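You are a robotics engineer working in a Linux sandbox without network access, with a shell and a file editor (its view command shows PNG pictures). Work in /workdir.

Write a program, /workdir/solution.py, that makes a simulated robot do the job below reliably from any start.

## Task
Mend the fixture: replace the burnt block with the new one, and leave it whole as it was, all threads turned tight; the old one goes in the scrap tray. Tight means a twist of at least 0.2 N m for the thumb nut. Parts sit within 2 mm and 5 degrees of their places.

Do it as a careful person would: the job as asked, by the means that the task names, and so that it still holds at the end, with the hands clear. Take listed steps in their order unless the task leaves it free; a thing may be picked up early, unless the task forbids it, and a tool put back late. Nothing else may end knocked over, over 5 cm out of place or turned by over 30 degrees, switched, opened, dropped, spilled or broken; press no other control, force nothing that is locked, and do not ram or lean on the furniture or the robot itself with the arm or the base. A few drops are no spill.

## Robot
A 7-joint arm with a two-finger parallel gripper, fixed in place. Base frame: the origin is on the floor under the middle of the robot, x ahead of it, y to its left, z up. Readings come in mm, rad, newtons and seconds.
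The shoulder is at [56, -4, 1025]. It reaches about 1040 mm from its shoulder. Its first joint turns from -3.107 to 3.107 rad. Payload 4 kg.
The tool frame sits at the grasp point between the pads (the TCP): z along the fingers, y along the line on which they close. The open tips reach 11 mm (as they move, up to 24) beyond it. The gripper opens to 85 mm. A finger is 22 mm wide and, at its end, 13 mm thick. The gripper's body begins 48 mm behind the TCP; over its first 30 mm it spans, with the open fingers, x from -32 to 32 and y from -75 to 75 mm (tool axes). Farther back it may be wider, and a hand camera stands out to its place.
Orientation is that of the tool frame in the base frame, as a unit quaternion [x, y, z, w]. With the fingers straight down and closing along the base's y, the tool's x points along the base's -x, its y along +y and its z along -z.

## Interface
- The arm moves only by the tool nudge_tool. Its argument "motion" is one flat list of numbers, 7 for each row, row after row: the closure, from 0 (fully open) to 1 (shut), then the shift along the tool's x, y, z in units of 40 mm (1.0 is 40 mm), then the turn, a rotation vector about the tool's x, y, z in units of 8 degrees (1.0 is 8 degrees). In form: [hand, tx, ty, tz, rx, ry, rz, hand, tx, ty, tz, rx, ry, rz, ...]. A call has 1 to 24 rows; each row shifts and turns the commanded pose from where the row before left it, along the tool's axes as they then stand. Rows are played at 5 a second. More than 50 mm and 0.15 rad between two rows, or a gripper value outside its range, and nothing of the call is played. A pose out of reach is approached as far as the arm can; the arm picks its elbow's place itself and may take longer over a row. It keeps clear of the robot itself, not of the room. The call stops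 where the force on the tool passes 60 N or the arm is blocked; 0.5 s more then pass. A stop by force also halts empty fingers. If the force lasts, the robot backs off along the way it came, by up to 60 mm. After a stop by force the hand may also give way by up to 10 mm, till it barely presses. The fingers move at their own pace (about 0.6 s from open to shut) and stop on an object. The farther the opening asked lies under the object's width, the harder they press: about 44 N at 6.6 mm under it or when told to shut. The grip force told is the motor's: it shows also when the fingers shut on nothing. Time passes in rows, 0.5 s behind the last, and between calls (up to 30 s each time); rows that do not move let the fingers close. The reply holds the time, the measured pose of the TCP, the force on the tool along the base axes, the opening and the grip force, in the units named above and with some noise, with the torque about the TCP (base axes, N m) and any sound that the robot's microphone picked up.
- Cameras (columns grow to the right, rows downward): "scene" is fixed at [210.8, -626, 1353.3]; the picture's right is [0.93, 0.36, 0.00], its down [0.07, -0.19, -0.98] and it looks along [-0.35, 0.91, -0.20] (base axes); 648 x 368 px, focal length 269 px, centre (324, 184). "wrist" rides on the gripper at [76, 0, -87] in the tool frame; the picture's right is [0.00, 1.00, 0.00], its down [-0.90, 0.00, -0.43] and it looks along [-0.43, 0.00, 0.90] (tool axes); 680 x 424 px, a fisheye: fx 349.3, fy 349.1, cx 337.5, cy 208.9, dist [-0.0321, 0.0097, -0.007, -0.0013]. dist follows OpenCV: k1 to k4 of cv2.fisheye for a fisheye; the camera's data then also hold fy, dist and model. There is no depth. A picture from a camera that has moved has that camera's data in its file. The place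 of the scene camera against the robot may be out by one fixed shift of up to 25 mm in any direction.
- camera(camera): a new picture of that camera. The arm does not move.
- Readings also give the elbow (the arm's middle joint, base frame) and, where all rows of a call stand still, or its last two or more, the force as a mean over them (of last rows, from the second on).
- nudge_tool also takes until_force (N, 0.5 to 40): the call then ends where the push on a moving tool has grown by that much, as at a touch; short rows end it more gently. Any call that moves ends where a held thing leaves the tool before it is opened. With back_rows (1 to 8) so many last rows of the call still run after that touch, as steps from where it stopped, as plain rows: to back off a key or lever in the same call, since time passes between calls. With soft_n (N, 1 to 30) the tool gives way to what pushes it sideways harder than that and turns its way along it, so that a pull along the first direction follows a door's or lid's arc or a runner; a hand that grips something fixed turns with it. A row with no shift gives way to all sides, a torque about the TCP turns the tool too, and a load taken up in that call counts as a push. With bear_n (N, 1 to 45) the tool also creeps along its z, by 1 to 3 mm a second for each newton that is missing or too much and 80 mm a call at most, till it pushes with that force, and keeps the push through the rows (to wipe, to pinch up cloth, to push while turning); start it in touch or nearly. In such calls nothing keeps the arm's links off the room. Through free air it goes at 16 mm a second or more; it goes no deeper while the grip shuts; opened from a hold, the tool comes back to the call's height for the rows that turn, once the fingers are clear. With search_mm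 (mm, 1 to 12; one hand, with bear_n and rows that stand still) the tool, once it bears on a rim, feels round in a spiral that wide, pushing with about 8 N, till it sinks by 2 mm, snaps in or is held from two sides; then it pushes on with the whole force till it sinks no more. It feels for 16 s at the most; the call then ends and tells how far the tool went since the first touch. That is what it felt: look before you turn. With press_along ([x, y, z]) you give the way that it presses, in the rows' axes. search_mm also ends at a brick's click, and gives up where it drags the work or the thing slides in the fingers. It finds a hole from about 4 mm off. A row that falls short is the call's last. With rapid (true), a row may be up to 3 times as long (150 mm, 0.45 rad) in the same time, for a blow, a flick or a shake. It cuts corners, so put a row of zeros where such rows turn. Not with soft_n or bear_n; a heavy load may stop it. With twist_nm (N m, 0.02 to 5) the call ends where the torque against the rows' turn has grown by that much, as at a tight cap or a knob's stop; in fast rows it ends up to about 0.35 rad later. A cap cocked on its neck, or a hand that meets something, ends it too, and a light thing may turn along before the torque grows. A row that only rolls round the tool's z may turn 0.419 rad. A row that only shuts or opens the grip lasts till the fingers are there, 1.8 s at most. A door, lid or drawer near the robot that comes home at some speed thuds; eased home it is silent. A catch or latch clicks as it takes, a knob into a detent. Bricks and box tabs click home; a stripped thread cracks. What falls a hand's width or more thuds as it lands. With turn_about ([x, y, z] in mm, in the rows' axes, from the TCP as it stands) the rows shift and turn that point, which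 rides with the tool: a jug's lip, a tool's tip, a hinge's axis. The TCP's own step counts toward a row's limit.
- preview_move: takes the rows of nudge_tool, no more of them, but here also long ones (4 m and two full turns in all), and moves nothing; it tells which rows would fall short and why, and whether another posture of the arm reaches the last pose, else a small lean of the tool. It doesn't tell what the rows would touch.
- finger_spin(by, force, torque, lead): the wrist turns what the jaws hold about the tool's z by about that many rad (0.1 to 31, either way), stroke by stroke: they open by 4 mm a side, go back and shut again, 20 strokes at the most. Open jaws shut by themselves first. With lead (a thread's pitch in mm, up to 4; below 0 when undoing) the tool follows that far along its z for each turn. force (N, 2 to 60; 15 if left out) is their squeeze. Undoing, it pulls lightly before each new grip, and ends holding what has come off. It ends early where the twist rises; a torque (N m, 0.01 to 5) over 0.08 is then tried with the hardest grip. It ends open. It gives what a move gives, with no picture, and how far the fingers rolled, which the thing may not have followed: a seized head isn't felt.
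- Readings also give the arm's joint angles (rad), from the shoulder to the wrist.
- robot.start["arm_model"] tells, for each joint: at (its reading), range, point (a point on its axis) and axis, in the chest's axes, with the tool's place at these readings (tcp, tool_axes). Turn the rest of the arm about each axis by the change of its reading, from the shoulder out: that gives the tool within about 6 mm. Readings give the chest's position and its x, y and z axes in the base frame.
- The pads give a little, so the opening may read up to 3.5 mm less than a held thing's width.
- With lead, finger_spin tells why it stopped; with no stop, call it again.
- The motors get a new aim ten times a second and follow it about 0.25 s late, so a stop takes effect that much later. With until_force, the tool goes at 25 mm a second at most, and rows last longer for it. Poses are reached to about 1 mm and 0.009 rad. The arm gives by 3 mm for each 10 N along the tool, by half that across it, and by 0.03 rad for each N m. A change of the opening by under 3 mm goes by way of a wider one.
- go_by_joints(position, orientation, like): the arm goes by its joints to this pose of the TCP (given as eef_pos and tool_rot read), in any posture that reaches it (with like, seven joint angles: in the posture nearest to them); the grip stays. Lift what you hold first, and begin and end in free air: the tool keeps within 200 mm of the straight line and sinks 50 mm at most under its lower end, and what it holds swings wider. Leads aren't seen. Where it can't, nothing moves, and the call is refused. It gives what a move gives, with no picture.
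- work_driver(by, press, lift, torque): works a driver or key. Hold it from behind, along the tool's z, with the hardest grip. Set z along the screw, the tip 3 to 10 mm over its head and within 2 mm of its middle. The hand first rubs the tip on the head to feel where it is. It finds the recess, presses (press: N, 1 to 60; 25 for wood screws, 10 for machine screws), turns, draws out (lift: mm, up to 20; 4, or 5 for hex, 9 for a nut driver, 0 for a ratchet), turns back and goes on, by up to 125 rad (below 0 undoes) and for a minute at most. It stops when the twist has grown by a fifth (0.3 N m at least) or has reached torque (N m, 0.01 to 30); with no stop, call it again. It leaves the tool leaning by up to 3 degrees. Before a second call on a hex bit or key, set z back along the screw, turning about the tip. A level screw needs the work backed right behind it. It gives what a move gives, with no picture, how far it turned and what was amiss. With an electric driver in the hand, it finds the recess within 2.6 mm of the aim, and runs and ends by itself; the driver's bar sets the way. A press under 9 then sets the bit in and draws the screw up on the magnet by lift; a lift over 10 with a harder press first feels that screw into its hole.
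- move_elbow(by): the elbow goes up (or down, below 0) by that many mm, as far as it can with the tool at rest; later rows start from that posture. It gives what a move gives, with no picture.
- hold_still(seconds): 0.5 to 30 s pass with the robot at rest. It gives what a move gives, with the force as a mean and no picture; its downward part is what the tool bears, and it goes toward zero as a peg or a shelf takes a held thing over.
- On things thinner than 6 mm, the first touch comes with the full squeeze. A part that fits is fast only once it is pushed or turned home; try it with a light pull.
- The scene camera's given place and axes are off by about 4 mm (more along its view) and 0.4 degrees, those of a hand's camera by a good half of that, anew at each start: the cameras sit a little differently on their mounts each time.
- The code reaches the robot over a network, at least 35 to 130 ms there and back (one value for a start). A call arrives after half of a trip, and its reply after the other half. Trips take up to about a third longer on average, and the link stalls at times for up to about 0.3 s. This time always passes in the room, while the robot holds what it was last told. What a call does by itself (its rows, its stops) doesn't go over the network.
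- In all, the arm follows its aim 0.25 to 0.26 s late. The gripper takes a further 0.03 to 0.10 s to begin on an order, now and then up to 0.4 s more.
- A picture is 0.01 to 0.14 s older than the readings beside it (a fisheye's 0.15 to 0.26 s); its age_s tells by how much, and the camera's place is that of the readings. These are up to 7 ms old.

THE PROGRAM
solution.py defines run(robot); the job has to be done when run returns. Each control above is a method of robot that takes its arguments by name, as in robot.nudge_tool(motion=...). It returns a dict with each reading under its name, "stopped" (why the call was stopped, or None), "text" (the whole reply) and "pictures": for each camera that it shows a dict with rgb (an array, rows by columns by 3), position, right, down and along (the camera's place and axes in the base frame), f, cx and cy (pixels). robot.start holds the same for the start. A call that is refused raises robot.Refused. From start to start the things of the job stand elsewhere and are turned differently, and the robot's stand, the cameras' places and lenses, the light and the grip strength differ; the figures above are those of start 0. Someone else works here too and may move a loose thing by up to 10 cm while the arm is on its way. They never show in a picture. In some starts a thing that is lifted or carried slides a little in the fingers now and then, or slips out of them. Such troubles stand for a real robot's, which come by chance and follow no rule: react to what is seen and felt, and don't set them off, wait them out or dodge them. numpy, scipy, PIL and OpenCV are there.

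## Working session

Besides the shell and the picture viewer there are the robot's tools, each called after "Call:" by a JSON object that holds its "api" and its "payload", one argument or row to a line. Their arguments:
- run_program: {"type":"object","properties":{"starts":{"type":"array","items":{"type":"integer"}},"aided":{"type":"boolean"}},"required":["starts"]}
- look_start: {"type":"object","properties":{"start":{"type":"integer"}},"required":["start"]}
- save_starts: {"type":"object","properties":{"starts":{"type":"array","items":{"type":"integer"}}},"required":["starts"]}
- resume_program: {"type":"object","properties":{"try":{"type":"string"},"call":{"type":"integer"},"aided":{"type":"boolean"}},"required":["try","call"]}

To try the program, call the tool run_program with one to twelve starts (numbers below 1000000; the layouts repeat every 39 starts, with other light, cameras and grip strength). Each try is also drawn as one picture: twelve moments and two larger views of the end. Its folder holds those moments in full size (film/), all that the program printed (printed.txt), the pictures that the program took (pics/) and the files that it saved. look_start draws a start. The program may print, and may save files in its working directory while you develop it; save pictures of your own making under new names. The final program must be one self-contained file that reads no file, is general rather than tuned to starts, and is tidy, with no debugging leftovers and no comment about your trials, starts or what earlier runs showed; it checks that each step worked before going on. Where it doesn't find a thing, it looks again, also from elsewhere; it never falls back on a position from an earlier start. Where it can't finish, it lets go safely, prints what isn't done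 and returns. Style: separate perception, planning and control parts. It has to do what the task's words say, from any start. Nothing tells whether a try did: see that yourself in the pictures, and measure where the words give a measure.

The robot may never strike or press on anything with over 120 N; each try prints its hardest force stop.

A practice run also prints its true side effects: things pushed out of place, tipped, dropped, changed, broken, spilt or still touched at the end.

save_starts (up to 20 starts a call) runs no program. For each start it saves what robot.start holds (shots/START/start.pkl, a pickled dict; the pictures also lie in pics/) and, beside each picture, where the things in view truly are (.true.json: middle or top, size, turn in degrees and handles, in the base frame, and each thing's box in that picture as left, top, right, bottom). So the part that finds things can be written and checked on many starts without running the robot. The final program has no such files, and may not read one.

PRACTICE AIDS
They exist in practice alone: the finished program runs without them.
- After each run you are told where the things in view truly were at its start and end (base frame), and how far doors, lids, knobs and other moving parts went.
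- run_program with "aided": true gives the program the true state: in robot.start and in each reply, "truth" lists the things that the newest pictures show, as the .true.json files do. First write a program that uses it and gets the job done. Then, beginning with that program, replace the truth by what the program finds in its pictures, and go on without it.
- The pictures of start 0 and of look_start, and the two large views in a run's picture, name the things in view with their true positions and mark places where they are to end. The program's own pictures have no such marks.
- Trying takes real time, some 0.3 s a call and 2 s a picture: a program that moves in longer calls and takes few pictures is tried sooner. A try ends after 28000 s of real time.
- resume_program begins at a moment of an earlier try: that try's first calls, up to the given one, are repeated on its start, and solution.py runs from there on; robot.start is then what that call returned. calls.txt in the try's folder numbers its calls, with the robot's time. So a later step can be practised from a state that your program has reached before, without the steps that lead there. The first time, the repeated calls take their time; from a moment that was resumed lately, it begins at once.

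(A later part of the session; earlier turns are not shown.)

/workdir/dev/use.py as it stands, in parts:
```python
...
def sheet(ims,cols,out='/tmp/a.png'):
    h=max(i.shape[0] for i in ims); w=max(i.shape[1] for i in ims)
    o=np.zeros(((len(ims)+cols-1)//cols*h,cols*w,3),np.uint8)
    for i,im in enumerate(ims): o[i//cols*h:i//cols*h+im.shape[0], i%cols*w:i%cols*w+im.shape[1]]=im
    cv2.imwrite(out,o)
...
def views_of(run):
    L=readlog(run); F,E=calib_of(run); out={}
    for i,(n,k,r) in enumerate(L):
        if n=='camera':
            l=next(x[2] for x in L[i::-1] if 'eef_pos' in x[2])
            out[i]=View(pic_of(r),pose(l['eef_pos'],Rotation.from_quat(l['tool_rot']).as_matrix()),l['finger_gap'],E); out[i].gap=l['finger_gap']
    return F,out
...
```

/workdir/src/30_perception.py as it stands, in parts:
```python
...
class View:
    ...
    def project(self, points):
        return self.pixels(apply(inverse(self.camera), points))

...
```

```bash
cd /workdir && cat src/60_job.py; cat dev/use.py dev/harness.py build.py
```

```text
# ----------------------------------------------------------------------------------------------
# The job
# ----------------------------------------------------------------------------------------------

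GOOD_FIT = 0.55
TRIES = 6
SEAT_TWIST, FINAL_TWIST, TIGHT = 0.18, 0.40, 0.28


class Part:
    def __init__(self, name, kind, place=None):
        self.name, self.kind, self.place = name, kind, place


class Job:
    def __init__(self, robot):
        self.arm = Arm(robot)
        self.reach = self.arm.reach
        self.fixture = None
        self.nuts = {-1: Part("left thumb nut", NUT), 1: Part("right thumb nut", NUT)}
        self.plate = Part("clamp plate", PLATE)
        self.old_block = Part("burnt block", OLD_BLOCK)
        self.new_block = Part("new block", NEW_BLOCK)
        self.tray = Part("scrap tray", TRAY)
        self.held, self.width, self.taken, self.grip = None, 0.0, None, None

    def steps(self):
        """The steps of the job in their order, each with what it achieves."""
        steps = [("find the fixture, the new block and the tray", self.survey)]
        steps += [(f"take off the {nut.name}", lambda s=side: self.take_nut_off(s)) for side, nut in self.nuts.items()]
        steps += [("take off the clamp plate", lambda: self.put(self.plate, self.on_fixture(0, 50, GUIDE_TOP))),
                  ("put the burnt block in the scrap tray", self.scrap),
                  ("put the new block on its pins", lambda: self.put(self.new_block, self.fixture, PIN_TOP)),
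                  ("put the clamp plate back", lambda: self.put(self.plate, self.on_fixture(0, 0, PLATE_Z),
                                                                STUD_TOP - PLATE_Z))]
        steps += [(f"screw on the {nut.name}", lambda s=side: self.put_nut_on(s)) for side, nut in self.nuts.items()]
        steps += [(f"tighten the {nut.name}", lambda s=side: self.tighten(s)) for side, nut in self.nuts.items()]
        return steps + [("confirm that all parts are in their places", self.inspect)]

    # Places

    def on_fixture(self, x, y, z):
        return self.fixture @ pose((x, y, z))

    def nut_seat(self, side, rise=0.0):
        return self.on_fixture(side * STUD_X, 0, NUT_Z + rise)

    @property
    def deck(self):
        return self.fixture[2, 3]

    def over_deck(self, place):
        x, y, _ = apply(inverse(self.fixture), place[:3, 3])
        return DECK[0] < x < DECK[1] and DECK[2] < y < DECK[3]

    def floor_under(self, place):
        return self.deck if self.over_deck(place) else self.deck - DECK_HEIGHT

    def clear_height(self):
        """The tool's height at which the fingers and what they hold pass over the fixture."""
        below = FINGER_REACH if self.held is None else max(FINGER_REACH, self.grip[2, 3])
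        return self.deck + NUT_Z + NUT.top + 5 + below

    def things(self, but=None):
        """The shapes that are known to lie about, with their poses."""
        parts = [*self.nuts.values(), self.plate, self.old_block, self.new_block]
        things = [(p.kind.shape, p.place) for p in parts if p not in (but, self.held) and p.place is not None]
        things.append((Shape([], [box(*DECK, -DECK_HEIGHT, 0)]), self.fixture))
        if self.tray.place is not None:
            walls = [box(x - 2, x + 2, -75, 75, 0, TRAY_RIM) for x in (-58, 58)]
            walls += [box(-60, 60, y - 2, y + 2, 0, TRAY_RIM) for y in (-73, 73)]
            things.append((Shape([], walls), self.tray.place))
        return things

    # Looking

    def look_at(self, point, bearing, height, back=30.0, lean=0.0):
        """A view of the point from above, the tool so far over it and back from it."""
        way = self.reach.outward(point) + bearing
        place = point + height * UP - back * np.array([np.cos(way), np.sin(way), 0])
        self.arm.travel(self.reach.leaned(tool_down(place, way, lean)), self.clear_height())
        return self.arm.look()

    def look_outward(self, azimuth, radius, height):
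        place = np.r_[self.reach.shoulder[:2] + radius * np.array([np.cos(azimuth), np.sin(azimuth)]), height]
        now = self.arm.tool
        if now[2, 3] < height - 5:
            self.arm.move(self.reach.leaned(shifted(now, (height - now[2, 3]) * UP)))
        goal = tool_down(place, azimuth, 32 * DEG)
        for _ in range(4):
            swing = wrap(azimuth - self.reach.outward(self.arm.tool[:3, 3]))
            back = swing - np.clip(swing, -60 * DEG, 60 * DEG)
            self.arm.move(level(*self.reach.shoulder, -back) @ shifted(goal, -self.reach.shoulder))
            if back == 0:
                break
        return self.arm.look()

    def search_fixture(self):
        """Looks round from high up till two views from different places agree on the fixture."""
        height = max(self.arm.tool[2, 3], self.reach.shoulder[2] + 75)
        view = self.arm.look()
        found = find_fixture(view)
        rows, columns = np.nonzero(view.mask(BLUE) * (view.hsv[..., 1] > 0.35))
        if found:
            hint = found[0][:3, 3]
        elif len(rows) > 200:
            hint = view.camera[:3, 3] + 450 * view.ray((np.median(columns), np.median(rows)))
        else:
            hint = self.arm.tool[:3, 3]
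        for radius in (430, 330, 530):
            for offset in (0, 35, -35, 70, -70, 105, -105):
                azimuth = np.clip(self.reach.outward(hint) + offset * DEG, -140 * DEG, 140 * DEG)
                for first in find_fixture(self.look_outward(azimuth, radius, height)):
                    azimuth = self.reach.outward(first[:3, 3]) - 10 * DEG
                    view = self.look_outward(azimuth, radius + 20, height)
                    for second in find_fixture(view):
                        if np.linalg.norm(first[:3, 3] - second[:3, 3]) < 12:
                            return second, view
        raise Unfinished("the fixture was not found")

    def survey(self):
        self.fixture, overview = self.search_fixture()
        for _ in range(3):
            middle = apply(self.fixture, (0, 50, 0))
            views = [self.look_at(middle, bearing * DEG, height, back, lean * DEG) for bearing, height, back, lean in
                     ((0, 170, 30, 0), (-110, 90, 5, 0), (0, 90, 0, 0), (0, 80, 60, 25), (80, 80, 35, 25), (80, 90, 5, 0))]
            self.fixture, self.arm.mount_error, support = calibrate(views, self.fixture)
            note("calibrated", support, self.fixture[:3, 3], heading(self.fixture[:3, 0]) / DEG, self.arm.mount_error[:3, 3], rotvec(self.arm.mount_error) / DEG)
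            if support > 0.8:
                break
        else:
            raise Unfinished("the fixture could not be measured")
        for side, nut in self.nuts.items():
            nut.place = self.nut_seat(side)
        self.plate.place, self.old_block.place = self.on_fixture(0, 0, PLATE_Z), self.fixture
        overview.camera = overview.stated @ self.arm.mount_error
        for part in (self.tray, self.new_block):
            part.place = self.spot(part, overview, self.fixture[:3, 3], 520)
            if part.place is None:
                self.search(part)

    def spot(self, part, view, middle, radius):
        """The pose at which the view shows the part lying within the radius, or None."""
        kind, others, found = part.kind, self.things(but=part), []
        floors = {self.deck - DECK_HEIGHT, self.deck}
        if kind is TRAY:
            patches = colour_patches(view, kind, min(floors), middle, radius)
            inner = np.vstack([edge[0] for edge in rectangle(-48, 48, -62, 62, TRAY_RIM, 8)])
            return next((p for p in patches if view.share(YELLOW, apply(p, inner)) > 0.9), None)
        if part.place is not None:
            found.append(fit_resting([view], kind, part.place, others))
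            if found[0][1] > 0.8:
                note("spot", part.name, "as expected", found[0][1], self.describe(found[0][0]))
                return found[0][0]
        for floor in floors:
            for patch in colour_patches(view, kind, floor, middle, radius):
                if self.plausible(part, patch, view):
                    found.append(fit_resting([view], kind, patch, others))
        note("spot", part.name, [(round(s, 2), self.describe(p)) for p, s in found])
        place, support = max(found, key=lambda fit: fit[1], default=(None, 0))
        return place if support > GOOD_FIT else None

    def plausible(self, part, place, view):
        """Whether a patch lies on the deck or the bench, and is not the part's twin."""
        if abs(self.floor_under(place) - place[2, 3]) > 1:
            return False
        if any(twin is not part and twin.kind is part.kind and twin.place is not None and apart(twin.place, place) < 15
               for twin in self.nuts.values()):
            return False
        around = apply(place, circle((0, 0, 0), max(part.kind.outline) / 2 + 12, 24)[0])
        return self.over_deck(place) or view.share(TEAL, around) > 0.3

    def search(self, part):
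        """Looks for a part from over its last place, then from all round the fixture."""
        middle = apply(self.fixture, (0, 50, 0))
        looks = [(middle, bearing * DEG, 160, 20, 35 * DEG) for bearing in (-90, 0, 90)]
        looks += [(middle, bearing * DEG, 200, 0, 0) for bearing in (0, -100)]
        if part.place is not None:
            looks = [(np.r_[part.place[:2, 3], self.deck], 0, 110, 40, 10 * DEG)] + looks
        for look in looks:
            view = self.look_at(*look)
            place = self.spot(part, view, look[0], 520)
            if place is not None:
                part.place = place
                return
        raise Unfinished(f"the {part.name} was not found")

    def describe(self, place):  # dev
        local = inverse(self.fixture) @ place  # dev
        return f"({local[0, 3]:.1f},{local[1, 3]:.1f},{local[2, 3]:.1f} yaw {heading(local[:3, 0]) / DEG:.1f} tilt {min(tilt(local), np.pi - tilt(local)) / DEG:.1f})"  # dev

    # Picking and placing

    def plan_grasp(self, part):
        """The grip with room for the fingers that asks the least of the wrist."""
        others = self.things(but=part)

        def cost(way):
            tool, width = way
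            turn = abs(self.reach.bearing(tool) - self.arm.bearing)
            return -min(finger_room(tool, width + 11, others), 4) + 0.2 * turn + 1.5 * (width != part.kind.widths[0])

        return min(grasps(part.kind, part.place, self.floor_under(part.place), self.reach, 0.0), key=cost)

    def pick(self, part):
        """Finds the part from just above it, grips it and lifts it."""
        arm = self.arm
        for _ in range(TRIES):
            tool, width = self.plan_grasp(part)
            arm.ask_gap(width + 11)
            over = max(part.place[2, 3] + part.kind.top + 10 + FINGER_REACH, self.clear_height())
            arm.travel(self.reach.leaned(shifted(tool, (over - tool[2, 3]) * UP)), self.clear_height())
            expected, place = part.place, self.spot(part, arm.look(), part.place[:3, 3], 130)
            if place is None:
                self.search(part)
                continue
            part.place = place
            if apart(place, expected) < 4:
                break
        else:
            raise Unfinished(f"the {part.name} could not be made out from near by")
        tool, width = self.plan_grasp(part)
        above = part.place[2, 3] + part.kind.top + 4 + FINGER_REACH - tool[2, 3]
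        arm.travel(shifted(tool, above * UP), arm.tool[2, 3])
        arm.trim(shifted(tool, above * UP), 0.7)
        if not arm.move(tool, 4, until_force=6):
            raise Stopped(f"the fingers met something beside the {part.name}")
        arm.trim(tool, 0.5, 4)
        arm.set_gap(width - 9)
        note("pick", part.name, self.describe(arm.tool), arm.gap, arm.reading["grip_force"])
        if not arm.holds(width):
            raise Stopped(f"the {part.name} is not between the fingers")
        self.take(part, width)
        if not arm.go_vertically(part.kind.top + 14 if part is self.plate else 12, 20, 4):
            raise Stopped(f"the {part.name} did not come up")

    def take(self, part, width):
        self.held, self.width = part, width
        self.grip = self.taken = squared_up(part.kind, inverse(self.arm.tool) @ part.place)

    def check_grip(self):
        """Measures how the part lies in the fingers."""
        view, kind = self.arm.look(), self.held.kind
        if not self.arm.holds(self.width):
            raise Stopped(f"the {self.held.name} left the fingers")
        self.grip, support = fit_held(view, kind, self.taken)
        note("grip", self.held.name, support, self.grip[:3, 3], self.grip[:3, 3] - self.taken[:3, 3], rotvec(self.grip @ inverse(self.taken)) / DEG)
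        if support < GOOD_FIT:
            start, better = find_slide(view, kind, self.taken)
            if better > support + 0.12:
                self.taken, self.grip = start, fit_held(view, kind, start)[0]
                note("SLID", better, self.grip[:3, 3], rotvec(self.grip @ inverse(self.taken)) / DEG)

    def tool_for(self, place):
        """The tool pose that brings the held part to the place, with the least turn of the wrist."""
        tools = [equal @ inverse(self.grip) for equal in equal_places(self.held.kind, place)]
        tools = [tool for tool in tools if abs(self.reach.bearing(tool)) < BEARING_LIMIT]
        return min(tools, key=lambda tool: abs(self.reach.bearing(tool) - self.arm.bearing))

    def set_down(self, place, entry):
        """Lowers the held part to the place; entry is how far above it the pins or studs begin."""
        arm = self.arm

        def aim(height):
            return self.reach.leaned(self.tool_for(shifted(place, height * UP)))

        def height():
            return (arm.tool @ self.grip)[2, 3] - place[2, 3]

        arm.travel(aim(max(entry + 10, 14)), self.clear_height(), 25)
        self.check_grip()
        if entry:
            arm.move(aim(entry + 2), 3, until_force=5)
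            arm.trim(aim(entry + 2), 0.3)
        else:
            arm.move(aim(5), 3, until_force=5)
        note("hover", self.describe(arm.tool @ self.grip), arm.reading["wrist_force"])
        arm.go_vertically(-height() - 4, 5, 1.5)
        note("lowered", self.describe(arm.tool @ self.grip), arm.reading["wrist_force"])
        down = min(entry / 2, 3.5) if entry else 5.0
        if entry and height() > down and arm.holds(self.width):
            arm.feel_for_hole()
            note("felt", self.describe(arm.tool @ self.grip), arm.reading["wrist_force"])
            arm.go_vertically(-height() - 4, 5, 1.5)
            note("lowered", self.describe(arm.tool @ self.grip), arm.reading["wrist_force"])
        if not arm.holds(self.width) or height() > down:
            raise Stopped(f"the {self.held.name} did not go down")
        arm.look()  # dev

    def release(self):
        """Opens the fingers a little and notes where the part was left."""
        part, self.held = self.held, None
        part.place = self.arm.tool @ self.grip
        self.arm.set_gap(self.width + 9)

    def withdraw(self):
        now = self.arm.tool
        if now[2, 3] < self.clear_height():
            self.arm.move(self.reach.leaned(shifted(now, (self.clear_height() - now[2, 3]) * UP)), 15)

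    def recover(self):
        """After a step that failed: notes whether the part is still held, and backs off upward."""
        self.arm.reading = self.arm.robot.hold_still(seconds=0.5)
        if self.held is not None and not self.arm.holds(self.width):
            fallen = self.arm.tool @ self.grip
            self.held.place = level(*fallen[:2, 3], self.floor_under(fallen), heading(fallen[:3, 0]))
            self.held = None
        if self.held is None:
            self.arm.set_gap(max(self.arm.gap, self.width + 9))
        self.withdraw()

    def put(self, part, place, entry=0.0):
        """Brings a part to a place and sees that it lies there; after a mishap it begins anew."""
        for _ in range(TRIES):
            try:
                if self.held is not part:
                    self.pick(part)
                self.set_down(place, entry)
                self.release()
                self.withdraw()
                part.place = level(*part.place[:2, 3], place[2, 3], heading(part.place[:3, 0]))
                seen = self.spot(part, self.arm.look(), place[:3, 3], 130)
                if seen is not None and apart(seen, place) < (1.8 if entry else 6):
                    part.place = seen
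                    return
            except Stopped as mishap:
                note("MISHAP", mishap, self.arm.reading["text"])
                self.recover()
        raise Unfinished(f"the {part.name} could not be put in its place")

    def scrap(self):
        """Lays the burnt block in the tray, wherever that stands by then."""
        for _ in range(TRIES):
            try:
                if self.held is not self.old_block:
                    self.pick(self.old_block)
                for _ in range(3):
                    inside = shifted(self.tray.place, TRAY_FLOOR * UP)
                    self.look_for_tray()
                    if apart(inside, self.tray.place) < 15:
                        break
                inside = level(*self.tray.place[:2, 3], inside[2, 3], heading((self.arm.tool @ self.grip)[:3, 0]))
                self.set_down(inside, 0.0)
                self.release()
                self.withdraw()
                self.old_block.place = level(*self.old_block.place[:2, 3], inside[2, 3], heading(inside[:3, 0]))
                seen = self.spot(self.old_block, self.arm.look(), inside[:3, 3], 130)
                if seen is not None and apart(seen, inside) < 30:
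                    self.old_block.place = seen
                    return
            except Stopped as mishap:
                note("MISHAP", mishap, self.arm.reading["text"])
                self.recover()
        raise Unfinished("the burnt block could not be laid in the tray")

    def look_for_tray(self):
        middle = np.r_[self.tray.place[:2, 3], self.deck]
        view = self.look_at(middle, self.arm.bearing, self.clear_height() - self.deck + 25, 55, 0)
        place = self.spot(self.tray, view, middle, 220)
        note("tray", place is not None and self.describe(place))
        if place is None:
            self.search(self.tray)
        else:
            self.tray.place = place

    # The thumb nuts

    def grip_nut(self, side, rise, bearing):
        """Shuts the fingers on a nut on its stud, true to the stud's axis."""
        arm, point = self.arm, self.nut_seat(side, rise + NUT.tips + FINGER_REACH)[:3, 3]
        tool = self.reach.leaned(tool_down(point, self.reach.outward(point) + bearing))
        width = NUT.widths[0]
        arm.ask_gap(width + 7.5)
        if apart(arm.tool, tool) > 4 or arm.tool[2, 3] > tool[2, 3] + 8:
            above = shifted(tool, (NUT.top - NUT.tips + 5) * UP)
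            arm.travel(above, self.clear_height())
            arm.trim(above, 0.8)
            if not arm.move(tool, 4, until_force=6):
                raise Stopped("the fingers met something beside the nut")
        else:
            arm.play([arm.row()] + arm.rows_to_roll(self.reach.bearing(tool) - arm.bearing) + [arm.row()])
        arm.trim(tool, 0.6, 4)
        arm.set_gap(0)
        if not arm.holds(width):
            raise Stopped(f"the {self.nuts[side].name} is not between the fingers")

    def turn_nut(self, angle, step=0.41, press=0.0, **options):
        """Turns the gripped nut, following its thread; returns the angle made and whether that was all."""
        before = self.arm.bearing
        rows = [self.arm.row((0, 0, press))] if press else []
        whole = self.arm.play(rows + self.arm.rows_to_roll(angle, angle / (2 * np.pi) * PITCH, step), **options)
        note("turn", round((self.arm.bearing - before) / DEG), whole, self.describe(self.arm.tool), self.arm.reading["wrist_force"], self.arm.reading["moment"], self.arm.reading["grip_force"])
        return self.arm.bearing - before, whole

    def take_nut_off(self, side):
        nut, rise = self.nuts[side], 0.0
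        for _ in range(20):
            self.grip_nut(side, rise, -SWEEP)
            rise or self.arm.look()  # dev
            nut.place = self.nut_seat(side, rise)
            self.take(nut, NUT.widths[0])
            self.held = None
            turned, _ = self.turn_nut(2 * SWEEP)
            rise = min(rise + turned / (2 * np.pi) * PITCH, THREAD_LENGTH)
            if rise < THREAD_LENGTH - 0.3:
                continue
            self.held = nut
            if self.arm.go_vertically(4, 4, 1):
                return self.put(nut, self.on_fixture(side * 36, 88, 0))
            note("still on", self.arm.reading["text"])
            self.held = None
        raise Unfinished(f"the {nut.name} does not come off")

    def put_nut_on(self, side):
        nut, arm = self.nuts[side], self.arm
        self.put(nut, self.nut_seat(side, THREAD_LENGTH), STUD_TOP - NUT_Z - THREAD_LENGTH)
        rise = THREAD_LENGTH
        for stroke in range(16):
            self.grip_nut(side, rise, SWEEP)
            turned, whole = self.turn_nut(-2 * SWEEP, press=1.5 if stroke < 2 else 0, twist_nm=SEAT_TWIST)
            rise = max(rise + turned / (2 * np.pi) * PITCH, 0)
            if not whole and rise < 1.5:
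                nut.place = self.nut_seat(side)
                arm.set_gap(NUT.widths[0] + 7.5)
                return
        raise Unfinished(f"the {nut.name} does not run down its thread")

    def tighten(self, side):
        """Turns the nut on slowly till the wrist reads a good deal more than the twist asked for."""
        arm, good = self.arm, 0
        for _ in range(8):
            self.grip_nut(side, 0.0, 45 * DEG)
            turned, _ = self.turn_nut(-90 * DEG, 2.5 * DEG, twist_nm=FINAL_TWIST)
            good = good + 1 if abs(arm.reading["moment"][2]) > TIGHT else 0
            if good >= 2:
                arm.set_gap(NUT.widths[0] + 7.5)
                return
        raise Unfinished(f"the {self.nuts[side].name} does not get tight")

    def inspect(self):
        """Sees from above that the plate and the nuts are down and the new block is under them."""
        self.withdraw()
        self.arm.ask_gap(FULL_GAP)
        view = self.look_at(self.fixture[:3, 3], 0, 110, 20)
        for part in (*self.nuts.values(), self.plate):
            seen, support = fit_pose([view], part.kind.shape, part.place, (2, 2, 2, 0.01, 0.01, 0.02), self.things(part))
            note("final", part.name, support, self.describe(seen))
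        self.look_at(self.fixture[:3, 3], 0, 170, 60)

    def let_go(self):
        """Sets down whatever is held where the hand is, and takes the hand away."""
        arm = self.arm
        if self.held is not None and arm.holds(self.width):
            arm.go_vertically(self.deck - DECK_HEIGHT - 3 - (arm.tool @ self.grip)[2, 3], 4, 2)
        self.held = None
        arm.set_gap(min(arm.gap + 9, FULL_GAP))
        if self.fixture is not None:
            self.withdraw()


def run(robot):
    job = Job(robot)
    steps = job.steps()
    for index, (_, step) in enumerate(steps):
        note("STEP", steps[index][0], job.arm.reading["t"])
        try:
            step()
        except (Unfinished, robot.Refused) as trouble:
            job.let_go()
            print(f"Stopped: {trouble}. Not done: {'; '.join(name for name, _ in steps[index:])}.")
            return
    print("The fixture is mended.")
import glob,pickle,sys,re,json
for _f in sorted(glob.glob('/workdir/src/*.py')): exec(open(_f).read())
np.set_printoptions(suppress=True,linewidth=170,precision=2)
def note(*a): print(*a)
def oldview(f,err=np.eye(4)):
    L=pickle.load(open(f,'rb')); l=L['last']
    v=View(L['pictures']['wrist'],pose(l['eef_pos'],Rotation.from_quat(l['tool_rot']).as_matrix()),l['finger_gap'],err); v.truth=L.get('truth'); return v
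def overlay(v,things,s=3,margin=15,size=None):
    im=cv2.resize(v.rgb[...,::-1].astype(np.uint8),None,fx=s,fy=s,interpolation=cv2.INTER_CUBIC); allp=[]
    for sh,pl in things:
        P=apply(pl,sh.points); ok=edges_in_sight(v,sh,pl,things); uv=v.project(P); allp.append(uv)
        for p in uv[ok]: cv2.circle(im,tuple(np.round((p+0.5)*s-0.5).astype(int).tolist()),1,(0,255,0),-1)
    if margin is None: return im
    a=np.vstack(allp); lo=np.maximum(a.min(0)-margin,0); hi=np.minimum(a.max(0)+margin,[680,424])
    c=im[int(lo[1]*s):int(hi[1]*s),int(lo[0]*s):int(hi[0]*s)]
    return c if c.size else im[:10,:10]
def sheet(ims,cols,out='/tmp/a.png'):
    h=max(i.shape[0] for i in ims); w=max(i.shape[1] for i in ims)
    o=np.zeros(((len(ims)+cols-1)//cols*h,cols*w,3),np.uint8)
    for i,im in enumerate(ims): o[i//cols*h:i//cols*h+im.shape[0], i%cols*w:i%cols*w+im.shape[1]]=im
    cv2.imwrite(out,o)
def exactF(c):
    U=np.array([1,-1,0])/2**.5; V=np.array([1,1,0])/2**.5; c=np.array(c,float)
    p=(round((c@U+130)/50)*50-130)*U+(round((c@V-523)/50)*50+523)*V
    return level(p[0],p[1],785,-45*DEG)
def readlog(run):
    out=[]; f=open(f'/workdir/runs/{run}/log.pkl','rb')
    while True:
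        try: out.append(pickle.load(f))
        except Exception: return out
def pic_of(r):
    p=dict(r['pictures']['wrist']); p['rgb']=cv2.imdecode(p['rgb'],1); return p
def calib_of(run):
    l=[x for x in open(f'/workdir/runs/{run}/notes.txt') if 'calibrated' in x][-1]
    a=[float(x) for x in re.findall(r'-?\d+\.\d*',l.split('calibrated')[1])]
    return level(*a[1:4],a[4]*DEG),pose(a[5:8],np.array(a[8:11])*DEG)
def views_of(run):
    L=readlog(run); F,E=calib_of(run); out={}
    for i,(n,k,r) in enumerate(L):
        if n=='camera':
            l=next(x[2] for x in L[i::-1] if 'eef_pos' in x[2])
            out[i]=View(pic_of(r),pose(l['eef_pos'],Rotation.from_quat(l['tool_rot']).as_matrix()),l['finger_gap'],E); out[i].gap=l['finger_gap']
    return F,out
from scipy.optimize import least_squares
def dimfit(make,m0,items,reaches=(3,2,2),free=None):
    """items: (view, pose, doubt6, others). make(m)->Shape with fixed sample count"""
    m=np.array(m0,float); X=[np.zeros(6) for _ in items]
    for reach in reaches:
        sh=make(m); obs=[]
        for (v,pl,db,oth),x in zip(items,X):
            p=nudged(pl,x); seen=edges_in_sight(v,sh,p,oth); ic=inverse(v.camera)@p
            px,n=edge_normals(v,ic,sh.points[seen],sh.tangents[seen]); off,c=nearest_edges(v,px,n,reach); ok=c>10
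            obs.append((np.nonzero(seen)[0][ok],(px+off[:,None]*n)[ok],n[ok]))
        for _ in range(3):
            P=make(m).points; Pd=[make(m+1e-3*e).points for e in np.eye(len(m))]; N=len(m)+6*len(items); A=np.zeros((N,N)); b=np.zeros(N); R=[]
            for k,((v,pl,db,oth),(idx,q,n)) in enumerate(zip(items,obs)):
                f=lambda P,x:((v.project(apply(nudged(pl,x),P[idx]))-q)*n).sum(1)
                r=f(P,X[k]); J=np.array([(f(p,X[k])-r)/1e-3 for p in Pd]+[(f(P,X[k]+1e-5*e)-r)/1e-5 for e in np.eye(6)]).T
                w=1/(1+(r/(0.25*reach))**2); ii=np.r_[np.arange(len(m)),len(m)+6*k+np.arange(6)]
                A[np.ix_(ii,ii)]+=J.T@(J*w[:,None]); b[ii]+=J.T@(w*r); R.append((idx,r))
            pr=np.r_[np.full(len(m),1/4.),np.concatenate([1/np.array(i[2],float)**2 for i in items])]
            d=-np.linalg.solve(A+np.diag(pr),b+pr*np.r_[m-m0,np.concatenate(X)]); m+=d[:len(m)]; X=[x+e for x,e in zip(X,d[len(m):].reshape(-1,6))]
    return m,X,R


# ---- development harness
import pickle as _pickle
_LOG = None
def note(*a):
    def f(x):
        if isinstance(x, np.ndarray): return np.array2string(x, precision=2, suppress_small=True)
        if isinstance(x, float): return f"{x:.2f}"
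        return str(x).replace("\n", " | ").split("| joint angles")[0] if isinstance(x, str) else str(x)
    if _LOG: print(f"[{_LOG.n}]", *map(f, a), file=_LOG.txt, flush=True)
class _Tap:
    def __init__(s, robot):
        s.r = robot; s.start = robot.start; s.Refused = robot.Refused; s.n = 0
        s.txt = open("notes.txt", "w"); s.f = open("log.pkl", "wb"); s.keep("start", {}, robot.start)
    def keep(s, name, k, r):
        r = dict(r)
        if r.get("pictures"):
            r["pictures"] = {c: {**p, "rgb": cv2.imencode(".png", p["rgb"])[1]} for c, p in r["pictures"].items()}
        _pickle.dump((name, k, r), s.f); s.f.flush()
    def __getattr__(s, name):
        def call(**k):
            r = getattr(s.r, name)(**k); s.n += 1; s.keep(name, k, r)
            odd = [x for x in r if x not in _USUAL and not x.startswith("stopped in")]
            if odd: note("KEYS", {x: r[x] for x in odd})
            if r.get("stopped") and "as much as was asked" not in r["stopped"] and "amount asked" not in r["stopped"]: note("STOPPED", r["stopped"])
            return r
        return call
_USUAL = {'stopped','text','t','eef_pos','tool_rot','wrist_force','mean force','moment','finger_gap','grip_force','joint angles','elbow',"joints allow a turn about the tool's z of",'chest position','chest axes','truth','pictures','taken'}
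_run = run
def run(robot):
    global _LOG
    _LOG = _Tap(robot)
    _run(_LOG)
import sys,glob,re
src=''.join(open(f).read() for f in sorted(glob.glob('/workdir/src/*.py')))
if 'final' in sys.argv:
    lines=[l for l in src.split('\n') if not re.match(r'\s*note\(',l) and not l.endswith('# dev')]
    src=re.sub(r'\n\n\n+(    )',r'\n\n\1','\n'.join(lines))
else:
    src+=open('/workdir/dev/harness.py').read()
    for extra in sys.argv[1:]: src+=open(extra).read()
compile(src,'solution.py','exec'); open('/workdir/solution.py','w').write(src); print(len(src.split('\n')),'lines')
```

```bash
cd /workdir && cat runs/013_start35/notes.txt | cut -c1-220 | grep -v "turn 2[67]" ; ls runs/013_start35
```

```text
[0] STEP find the fixture, the new block and the tray 0.00
[32] calibrated 0.99 [277.53 461.29 784.68] -44.92 [ 1.12 -0.76  1.88] [-0.01 -0.02 -0.28]
[32] spot new block [(0.94, '(145.6,83.0,-35.0 yaw 85.4 tilt 0.0)'), (0.45, '(263.5,133.3,-35.0 yaw -154.0 tilt 0.0)'), (0.46, '(348.6,157.3,-35.0 yaw 119.1 tilt 0.0)'), (0.56, '(321.6,166.8,-35.0 yaw -151.5 tilt 0.0)')]
[32] STEP take off the left thumb nut 33.80
[81] grip left thumb nut 0.94 [ 0.23  0.16 29.7 ] [ 0.13  0.16 -0.11] [ 0.05 -0.14  0.  ]
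[82] hover (-35.6,88.8,3.9 yaw -90.1 tilt 0.1) [-0.9, 0.7, -0.3]
[83] lowered (-35.9,88.5,1.5 yaw -90.1 tilt 0.1) [0.3, -0.2, 1.1]
[89] spot left thumb nut as expected 0.92 (-35.8,88.6,0.1 yaw -90.1 tilt 0.0)
[89] STEP take off the right thumb nut 154.90
[134] grip right thumb nut 0.94 [ 0.01  0.1  29.16] [ 0.14  0.1  -0.15] [ 0.07  0.05 -0.  ]
[135] hover (36.1,88.5,5.2 yaw -90.1 tilt 0.3) [0.2, 0.4, -0.3]
[136] lowered (36.0,88.0,0.4 yaw -90.1 tilt 0.3) [1.0, -0.1, 0.0]
[142] spot right thumb nut as expected 0.91 (35.9,88.1,0.1 yaw -90.1 tilt 0.0)
[142] STEP take off the clamp plate 268.90
[146] spot clamp plate as expected 0.91 (0.2,0.1,6.1 yaw 0.1 tilt 0.1)
[150] pick clamp plate (0.4,0.1,26.8 yaw -179.9 tilt 0.3) 36.20 40.20
[156] grip clamp plate 0.94 [-0.07  0.13 20.99] [-0.17  0.13  0.26] [ 0.01 -0.04  0.33]
[157] hover (0.6,50.0,11.7 yaw 0.3 tilt 0.2) [-0.2, 0.4, -0.9]
[158] lowered (0.4,49.7,6.7 yaw 0.3 tilt 0.2) [-0.6, -1.1, 1.2]
[164] spot clamp plate as expected 1.00 (0.1,49.6,7.1 yaw 0.3 tilt 0.1)
[164] STEP put the burnt block in the scrap tray 290.70
[168] spot burnt block [(0.66, '(-0.1,-0.1,-0.1 yaw 0.1 tilt 0.0)'), (0.66, '(-0.1,-0.1,-0.1 yaw -179.9 tilt 0.0)'), (0.3, '(15.0,-0.1,-0.0 yaw 179.9 tilt 0.0)'), (0.31, '(-21.4,-0.1,0.1 yaw -179.8 tilt 0.0)')]
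[171] pick burnt block (0.4,-0.0,32.8 yaw -179.9 tilt 0.3) 17.90 41.30
[176] tray False
[190] grip burnt block 0.92 [-0.65  0.38 33.  ] [-1.18  0.38  0.09] [0.   0.17 0.06]
[191] hover (312.2,84.1,-25.4 yaw 107.5 tilt 0.1) [-0.5, 0.2, -0.5]
[192] lowered (312.3,84.6,-30.9 yaw 107.5 tilt 0.2) [0.3, 0.3, 1.8]
[198] spot burnt block [(0.78, '(311.5,84.7,-31.1 yaw 107.6 tilt 0.0)')]
[198] STEP put the new block on its pins 332.90
[201] spot new block as expected 0.87 (146.3,81.8,-35.0 yaw 86.0 tilt 0.1)
[209] pick new block (145.5,82.2,-1.1 yaw 85.8 tilt 0.2) 18.00 34.20
[215] grip new block 0.96 [ 0.   -0.41 33.82] [ 0.26 -0.41 -0.11] [-0.    0.09 -0.25]
[224] hover (-0.1,-0.5,11.3 yaw -179.8 tilt 0.1) [0.4, 0.8, 0.2]
[225] lowered (-0.2,0.1,0.2 yaw -179.8 tilt 0.3) [0.9, 0.3, 0.7]
[231] spot new block as expected 0.80 (-0.0,-0.3,-0.0 yaw 180.0 tilt 0.1)
[231] STEP put the clamp plate back 368.10
[235] spot clamp plate as expected 1.00 (0.1,49.5,7.2 yaw 0.3 tilt 0.1)
[242] pick clamp plate (-0.4,49.8,28.6 yaw -179.6 tilt 0.0) 36.10 39.30
[247] grip clamp plate 0.92 [-0.97 -0.19 21.49] [-0.46 -0.19  0.04] [ 0.   -0.59 -0.04]
[250] hover (-0.3,0.2,27.9 yaw -0.1 tilt 0.4) [-0.9, -0.4, -0.1]
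[251] lowered (-0.6,-0.3,14.6 yaw -0.2 tilt 0.1) [0.2, 1.0, -1.2]
[252] KEYS {'the tool went since the first touch': [0.4, -0.3, -8.1]}
[252] STOPPED stopped in row 2: it sank and bears again, or is held from two sides; the commanded pose is now the measured one
[252] felt (-0.2,0.1,5.9 yaw -0.1 tilt 0.1) [0.5, 0.3, 0.3]
[253] lowered (-0.2,0.1,5.9 yaw 0.0 tilt 0.1) [0.7, -0.3, 0.9]
[259] spot clamp plate as expected 0.90 (-0.5,-0.1,6.0 yaw -0.0 tilt 0.1)
[259] STEP screw on the left thumb nut 400.60
[263] spot left thumb nut as expected 0.82 (-36.0,88.4,0.2 yaw -90.1 tilt 0.0)
[267] pick left thumb nut (-36.0,89.7,31.1 yaw -175.3 tilt 0.3) 26.30 47.00
[272] grip left thumb nut 0.71 [-0.46 -0.54 30.92] [-0.56 -0.54 -0.  ] [-0.06 -0.16 -0.  ]
[276] hover (-45.8,0.3,28.2 yaw -90.1 tilt 0.3) [0.0, -1.0, -0.8]
[277] lowered (-45.6,0.1,19.9 yaw -90.1 tilt 0.3) [-0.1, 0.0, -0.3]
[283] spot left thumb nut as expected 0.82 (-46.4,0.0,20.2 yaw -90.1 tilt 0.0)
[288] turn -270 True (-45.1,0.3,50.0 yaw -20.7 tilt 0.3) [0.0, -1.0, 4.1] [0.11, 0.1, -0.04] 47.80
[293] turn -270 True (-45.6,0.5,48.7 yaw -20.6 tilt 0.1) [-1.3, -2.1, 3.8] [0.05, 0.21, -0.02] 48.20
[297] turn -270 True (-45.8,0.5,47.1 yaw -20.7 tilt 0.3) [-0.4, -0.4, 0.5] [0.18, 0.03, 0.01] 47.60
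[304] turn -270 True (-45.8,0.5,46.7 yaw -20.6 tilt 0.3) [-1.1, 2.2, 2.4] [0.21, 0.06, 0.03] 47.70
[308] turn -271 True (-45.5,0.4,45.3 yaw -21.1 tilt 0.1) [3.4, -0.5, 0.6] [0.11, 0.0, 0.04] 47.80
[311] turn -270 True (-45.8,0.7,44.4 yaw -20.3 tilt 0.1) [3.2, -0.3, -0.6] [0.15, -0.02, -0.04] 47.40
[315] turn -270 True (-45.3,0.3,44.5 yaw -20.7 tilt 0.0) [0.3, -3.2, 0.7] [0.13, 0.03, 0.03] 48.00
[319] turn -270 True (-45.4,0.5,43.9 yaw -20.7 tilt 0.0) [-0.2, -1.3, -0.1] [0.16, -0.04, 0.0] 47.40
[322] turn -16 False (-45.9,0.7,43.9 yaw -126.8 tilt 0.3) [-0.7, 0.8, 0.4] [-0.01, -0.15, -0.09] 47.40
[323] STEP screw on the right thumb nut 522.30
[327] spot right thumb nut as expected 0.84 (36.1,88.2,0.2 yaw -90.1 tilt 0.1)
[331] pick right thumb nut (35.5,87.9,29.8 yaw -166.3 tilt 0.3) 25.80 46.80
[337] grip right thumb nut 0.71 [-0.87 -0.18 29.61] [-0.01 -0.18  0.01] [0.02 0.13 0.  ]
[341] hover (46.2,0.0,28.2 yaw -90.1 tilt 0.1) [-0.7, 0.4, 0.4]
[342] lowered (45.9,0.4,19.9 yaw -90.1 tilt 0.2) [0.2, 0.5, -0.5]
[348] spot right thumb nut as expected 0.84 (45.7,0.1,20.2 yaw -90.1 tilt 0.0)
[354] turn -270 True (46.4,0.3,49.4 yaw -30.8 tilt 0.7) [-0.5, -1.7, 4.6] [0.08, -0.13, 0.0] 47.50
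[360] turn -270 True (46.4,0.3,48.4 yaw -30.4 tilt 0.3) [0.0, -1.8, 2.8] [0.09, -0.1, 0.03] 47.80
[364] turn -270 True (46.4,0.2,47.3 yaw -30.7 tilt 0.1) [0.2, 0.1, 1.3] [0.0, 0.02, 0.04] 47.80
[369] turn -270 True (46.1,0.2,46.8 yaw -30.3 tilt 0.1) [1.5, 0.7, 1.7] [0.13, 0.01, -0.03] 47.70
[372] turn -270 True (46.6,0.5,45.1 yaw -30.5 tilt 0.0) [1.1, -2.4, -0.9] [0.09, 0.0, -0.06] 48.10
[376] turn -270 True (47.1,-0.2,45.6 yaw -30.7 tilt 0.3) [2.1, -3.1, 0.1] [0.04, 0.06, 0.04] 47.40
[379] turn -270 True (46.5,0.1,43.9 yaw -30.4 tilt 0.2) [2.5, 0.1, 0.8] [0.11, 0.08, -0.06] 47.40
[383] turn -270 True (46.9,0.1,44.2 yaw -30.4 tilt 0.1) [2.2, -2.0, 1.2] [0.07, 0.12, 0.09] 47.60
[387] turn -19 False (45.6,0.4,43.6 yaw -139.3 tilt 0.4) [0.3, 1.2, 0.6] [-0.16, 0.01, -0.15] 47.90
[388] STEP tighten the left thumb nut 642.90
[394] turn -40 False (-46.0,0.5,43.5 yaw 119.3 tilt 0.1) [-1.0, 0.7, -0.6] [-0.1, -0.18, 0.09] 47.40
[398] turn -11 False (-46.6,1.0,43.7 yaw 148.6 tilt 0.3) [1.1, 0.2, 0.9] [0.03, -0.17, 0.04] 48.30
[402] turn -14 False (-46.3,0.8,44.0 yaw 145.6 tilt 0.2) [1.7, 0.6, 0.2] [-0.01, 0.2, -0.19] 47.90
[409] turn -13 False (-46.2,0.7,43.1 yaw 146.0 tilt 0.3) [1.3, 0.5, -0.5] [0.06, -0.19, -0.21] 47.70
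[413] turn -14 False (-46.0,0.5,43.2 yaw 145.5 tilt 0.1) [-0.5, -0.1, 1.6] [-0.03, -0.06, -0.05] 47.70
[418] turn -14 False (-45.6,0.4,43.1 yaw 145.5 tilt 0.1) [0.1, 1.0, 0.0] [0.02, -0.01, -0.3] 47.60
[421] turn -14 False (-45.1,0.0,43.5 yaw 145.1 tilt 0.3) [-1.0, -0.4, 0.0] [0.12, -0.17, 0.08] 47.60
[425] turn -14 False (-45.2,0.1,43.6 yaw 144.8 tilt 0.1) [-1.1, 0.2, 2.3] [-0.01, -0.09, 0.11] 47.90
calls.txt
film
film.png
log.pkl
notes.txt
pics
printed.txt
solution.py
```

```bash
cd /workdir && sed -n '/put the new block/,$p' runs/013_start48/notes.txt | cut -c1-250
```

```text
[185] STEP put the new block on its pins 332.30
[189] spot new block [(0.78, '(152.6,-6.8,-35.0 yaw 71.3 tilt 0.1)'), (0.78, '(152.6,-6.8,-35.0 yaw 71.3 tilt 0.1)'), (0.17, '(228.2,48.4,-35.0 yaw 100.4 tilt 0.0)'), (0.24, '(239.0,-1.9,-35.0 yaw 101.0 tilt 0.0)')]
[192] pick new block (152.6,-6.5,-1.8 yaw 71.3 tilt 0.2) 18.10 30.60
[198] grip new block 0.84 [ 0.34  0.37 33.49] [0.69 0.37 0.23] [ 0.01 -0.76  0.1 ]
[207] hover (0.3,0.2,11.1 yaw -0.3 tilt 0.0) [-0.1, 0.0, -0.4]
[208] lowered (-0.0,0.3,4.6 yaw -0.3 tilt 0.2) [0.5, -0.3, 0.7]
[209] KEYS {'the tool went since the first touch': [0.5, -0.6, -0.1]}
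[209] felt (0.5,0.1,4.2 yaw -0.3 tilt 0.7) [-9.0, 4.4, 7.7]
[210] lowered (0.3,0.1,4.3 yaw -0.3 tilt 0.8) [-0.3, -0.7, 0.7]
[210] MISHAP the new block did not go down t: 382.0 | eef_pos: [277.9, 462.0, 822.4] | tool_rot: [0.924, -0.383, 0.001, 0.002] | wrist_force: [-0.3, -0.7, 0.7] | moment: [-0.01, -0.03, -0.01] | finger_gap: 18.1 | grip_force: 30.2 
[215] grip new block 0.74 [ 1.05  0.05 33.48] [1.4  0.05 0.22] [ 0.02 -2.44 -0.13]
[219] hover (-0.0,0.3,11.0 yaw -0.1 tilt 0.4) [0.5, 0.4, -0.1]
[220] lowered (0.3,0.1,5.0 yaw 0.4 tilt 0.2) [1.5, -1.1, 1.4]
[221] KEYS {'the tool went since the first touch': [0.7, -1.4, -0.7]}
[221] felt (1.2,0.6,4.1 yaw -0.0 tilt 1.8) [1.1, -0.4, 7.3]
[222] lowered (1.1,0.2,4.1 yaw -0.0 tilt 1.8) [1.4, 1.1, -1.2]
[222] MISHAP the new block did not go down t: 412.1 | eef_pos: [276.7, 461.7, 822.1] | tool_rot: [0.924, -0.383, 0.015, -0.005] | wrist_force: [1.4, 1.1, -1.2] | moment: [0.03, -0.04, 0.02] | finger_gap: 18.1 | grip_force: 30.8 
[227] grip new block 0.63 [ 1.27  0.17 33.48] [1.62 0.17 0.22] [ 0.01 -1.48  0.08]
[231] hover (0.0,-0.4,11.0 yaw 0.1 tilt 0.3) [0.2, 0.7, -0.3]
[232] lowered (-0.2,-0.1,9.5 yaw 0.1 tilt 0.3) [-0.4, -0.4, 0.3]
[233] KEYS {'the tool went since the first touch': [1.0, -1.8, -5.2]}
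[233] STOPPED stopped in row 2: it sank and bears again, or is held from two sides; the commanded pose is now the measured one
[233] felt (1.4,-0.2,3.9 yaw -0.2 tilt 0.5) [-0.2, -0.5, 0.9]
[234] lowered (1.3,-0.1,3.9 yaw -0.2 tilt 0.5) [-0.3, -0.4, 1.2]
[234] MISHAP the new block did not go down t: 428.4 | eef_pos: [276.9, 461.9, 821.9] | tool_rot: [0.924, -0.382, 0.013, 0.001] | wrist_force: [-0.3, -0.4, 1.2] | moment: [-0.03, -0.02, 0.01] | finger_gap: 18.1 | grip_force: 30.9 
[239] grip new block 0.74 [ 1.04  0.5  33.38] [1.39 0.5  0.12] [ 0.02 -2.44  0.2 ]
[248] hover (0.4,-0.0,10.2 yaw 0.2 tilt 0.1) [-0.9, 0.3, -0.8]
[249] lowered (0.4,-0.1,4.6 yaw 0.2 tilt 0.2) [0.3, -0.6, 0.7]
[250] KEYS {'the tool went since the first touch': [0.1, -1.1, -0.6]}
[250] felt (1.2,-0.3,3.9 yaw -0.3 tilt 0.6) [0.1, -2.4, 11.8]
[251] lowered (0.7,-0.3,3.9 yaw -0.3 tilt 0.7) [-0.2, 0.3, 0.6]
[251] MISHAP the new block did not go down t: 463.6 | eef_pos: [276.4, 462.6, 821.8] | tool_rot: [0.924, -0.382, 0.019, 0.003] | wrist_force: [-0.2, 0.3, 0.6] | moment: [0.0, 0.01, -0.01] | finger_gap: 18.1 | grip_force: 30.8 
[256] grip new block 0.65 [ 0.62  0.39 33.47] [0.97 0.39 0.2 ] [ 0.02 -2.42  0.11]
[258] hover (0.1,0.0,11.2 yaw -0.1 tilt 0.1) [0.3, -0.1, 0.0]
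[259] lowered (0.6,-0.3,4.1 yaw -0.1 tilt 0.1) [0.2, -0.2, 0.4]
[260] KEYS {'the tool went since the first touch': [0.9, -0.5, 0.1]}
[260] felt (1.1,0.0,3.9 yaw -0.7 tilt 0.9) [-10.0, 5.0, 7.8]
[261] lowered (1.0,0.2,4.0 yaw -0.5 tilt 1.0) [-0.1, 0.0, 0.6]
[261] MISHAP the new block did not go down t: 491.5 | eef_pos: [277.6, 462.3, 822.0] | tool_rot: [0.923, -0.385, 0.013, 0.005] | wrist_force: [-0.1, 0.0, 0.6] | moment: [-0.02, -0.01, -0.01] | finger_gap: 18.1 | grip_force: 30.9 
[266] grip new block 0.65 [ 0.83  0.19 33.38] [1.18 0.19 0.12] [ 0.01 -1.87  0.07]
[267] hover (-0.1,0.2,10.6 yaw 0.1 tilt 0.1) [-0.1, 0.3, -0.5]
[268] lowered (0.5,0.1,3.8 yaw 0.1 tilt 0.2) [0.2, -0.9, 0.1]
[269] KEYS {'the tool went since the first touch': [-0.2, 0.1, 0.1]}
[269] felt (0.4,0.1,3.8 yaw -0.3 tilt 0.5) [1.8, -3.8, 8.8]
[270] lowered (0.5,0.1,3.7 yaw -0.3 tilt 0.6) [1.5, -2.1, 1.3]
[270] MISHAP the new block did not go down t: 518.3 | eef_pos: [276.3, 462.9, 821.6] | tool_rot: [0.923, -0.383, 0.022, 0.006] | wrist_force: [1.5, -2.1, 1.3] | moment: [-0.05, -0.01, -0.02] | finger_gap: 18.1 | grip_force: 31.0 
```

```bash
cd /workdir && cat > /tmp/q.py <<'E'
exec(open('dev/use.py').read())
ims=[]
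for run,calls in (('013_start48',None),):
    F,V=views_of(run)
    print(sorted(V))
    for c in (159,164,165,166,188,189,197,198,214,215,226,227):
        if c in V:
            print(c, V[c].gap)
def crop(v,p,r=70,s=4):
    uv=v.project(np.array([p]))[0]; x,y=uv.astype(int)
    im=v.rgb[...,::-1].astype(np.uint8); im=cv2.copyMakeBorder(im,200,200,200,200,cv2.BORDER_CONSTANT)
    return cv2.resize(im[y+200-r:y+200+r,x+200-r:x+200+r],None,fx=s,fy=s,interpolation=cv2.INTER_CUBIC)
ks=[k for k in sorted(V) if 150<k<230]
ims=[cv2.resize(V[k].rgb[...,::-1].astype(np.uint8),None,fx=1,fy=1) for k in ks]
print(ks); sheet(ims,3)
E
python3 /tmp/q.py
```

```text
[2, 6, 10, 14, 18, 21, 25, 28, 31, 37, 75, 79, 83, 93, 129, 133, 137, 141, 151, 155, 159, 163, 173, 177, 181, 185, 189, 198, 215, 227, 239, 256, 266]
159 45.2
189 28.8
198 18.1
215 18.1
227 18.1
[151, 155, 159, 163, 173, 177, 181, 185, 189, 198, 215, 227]
```

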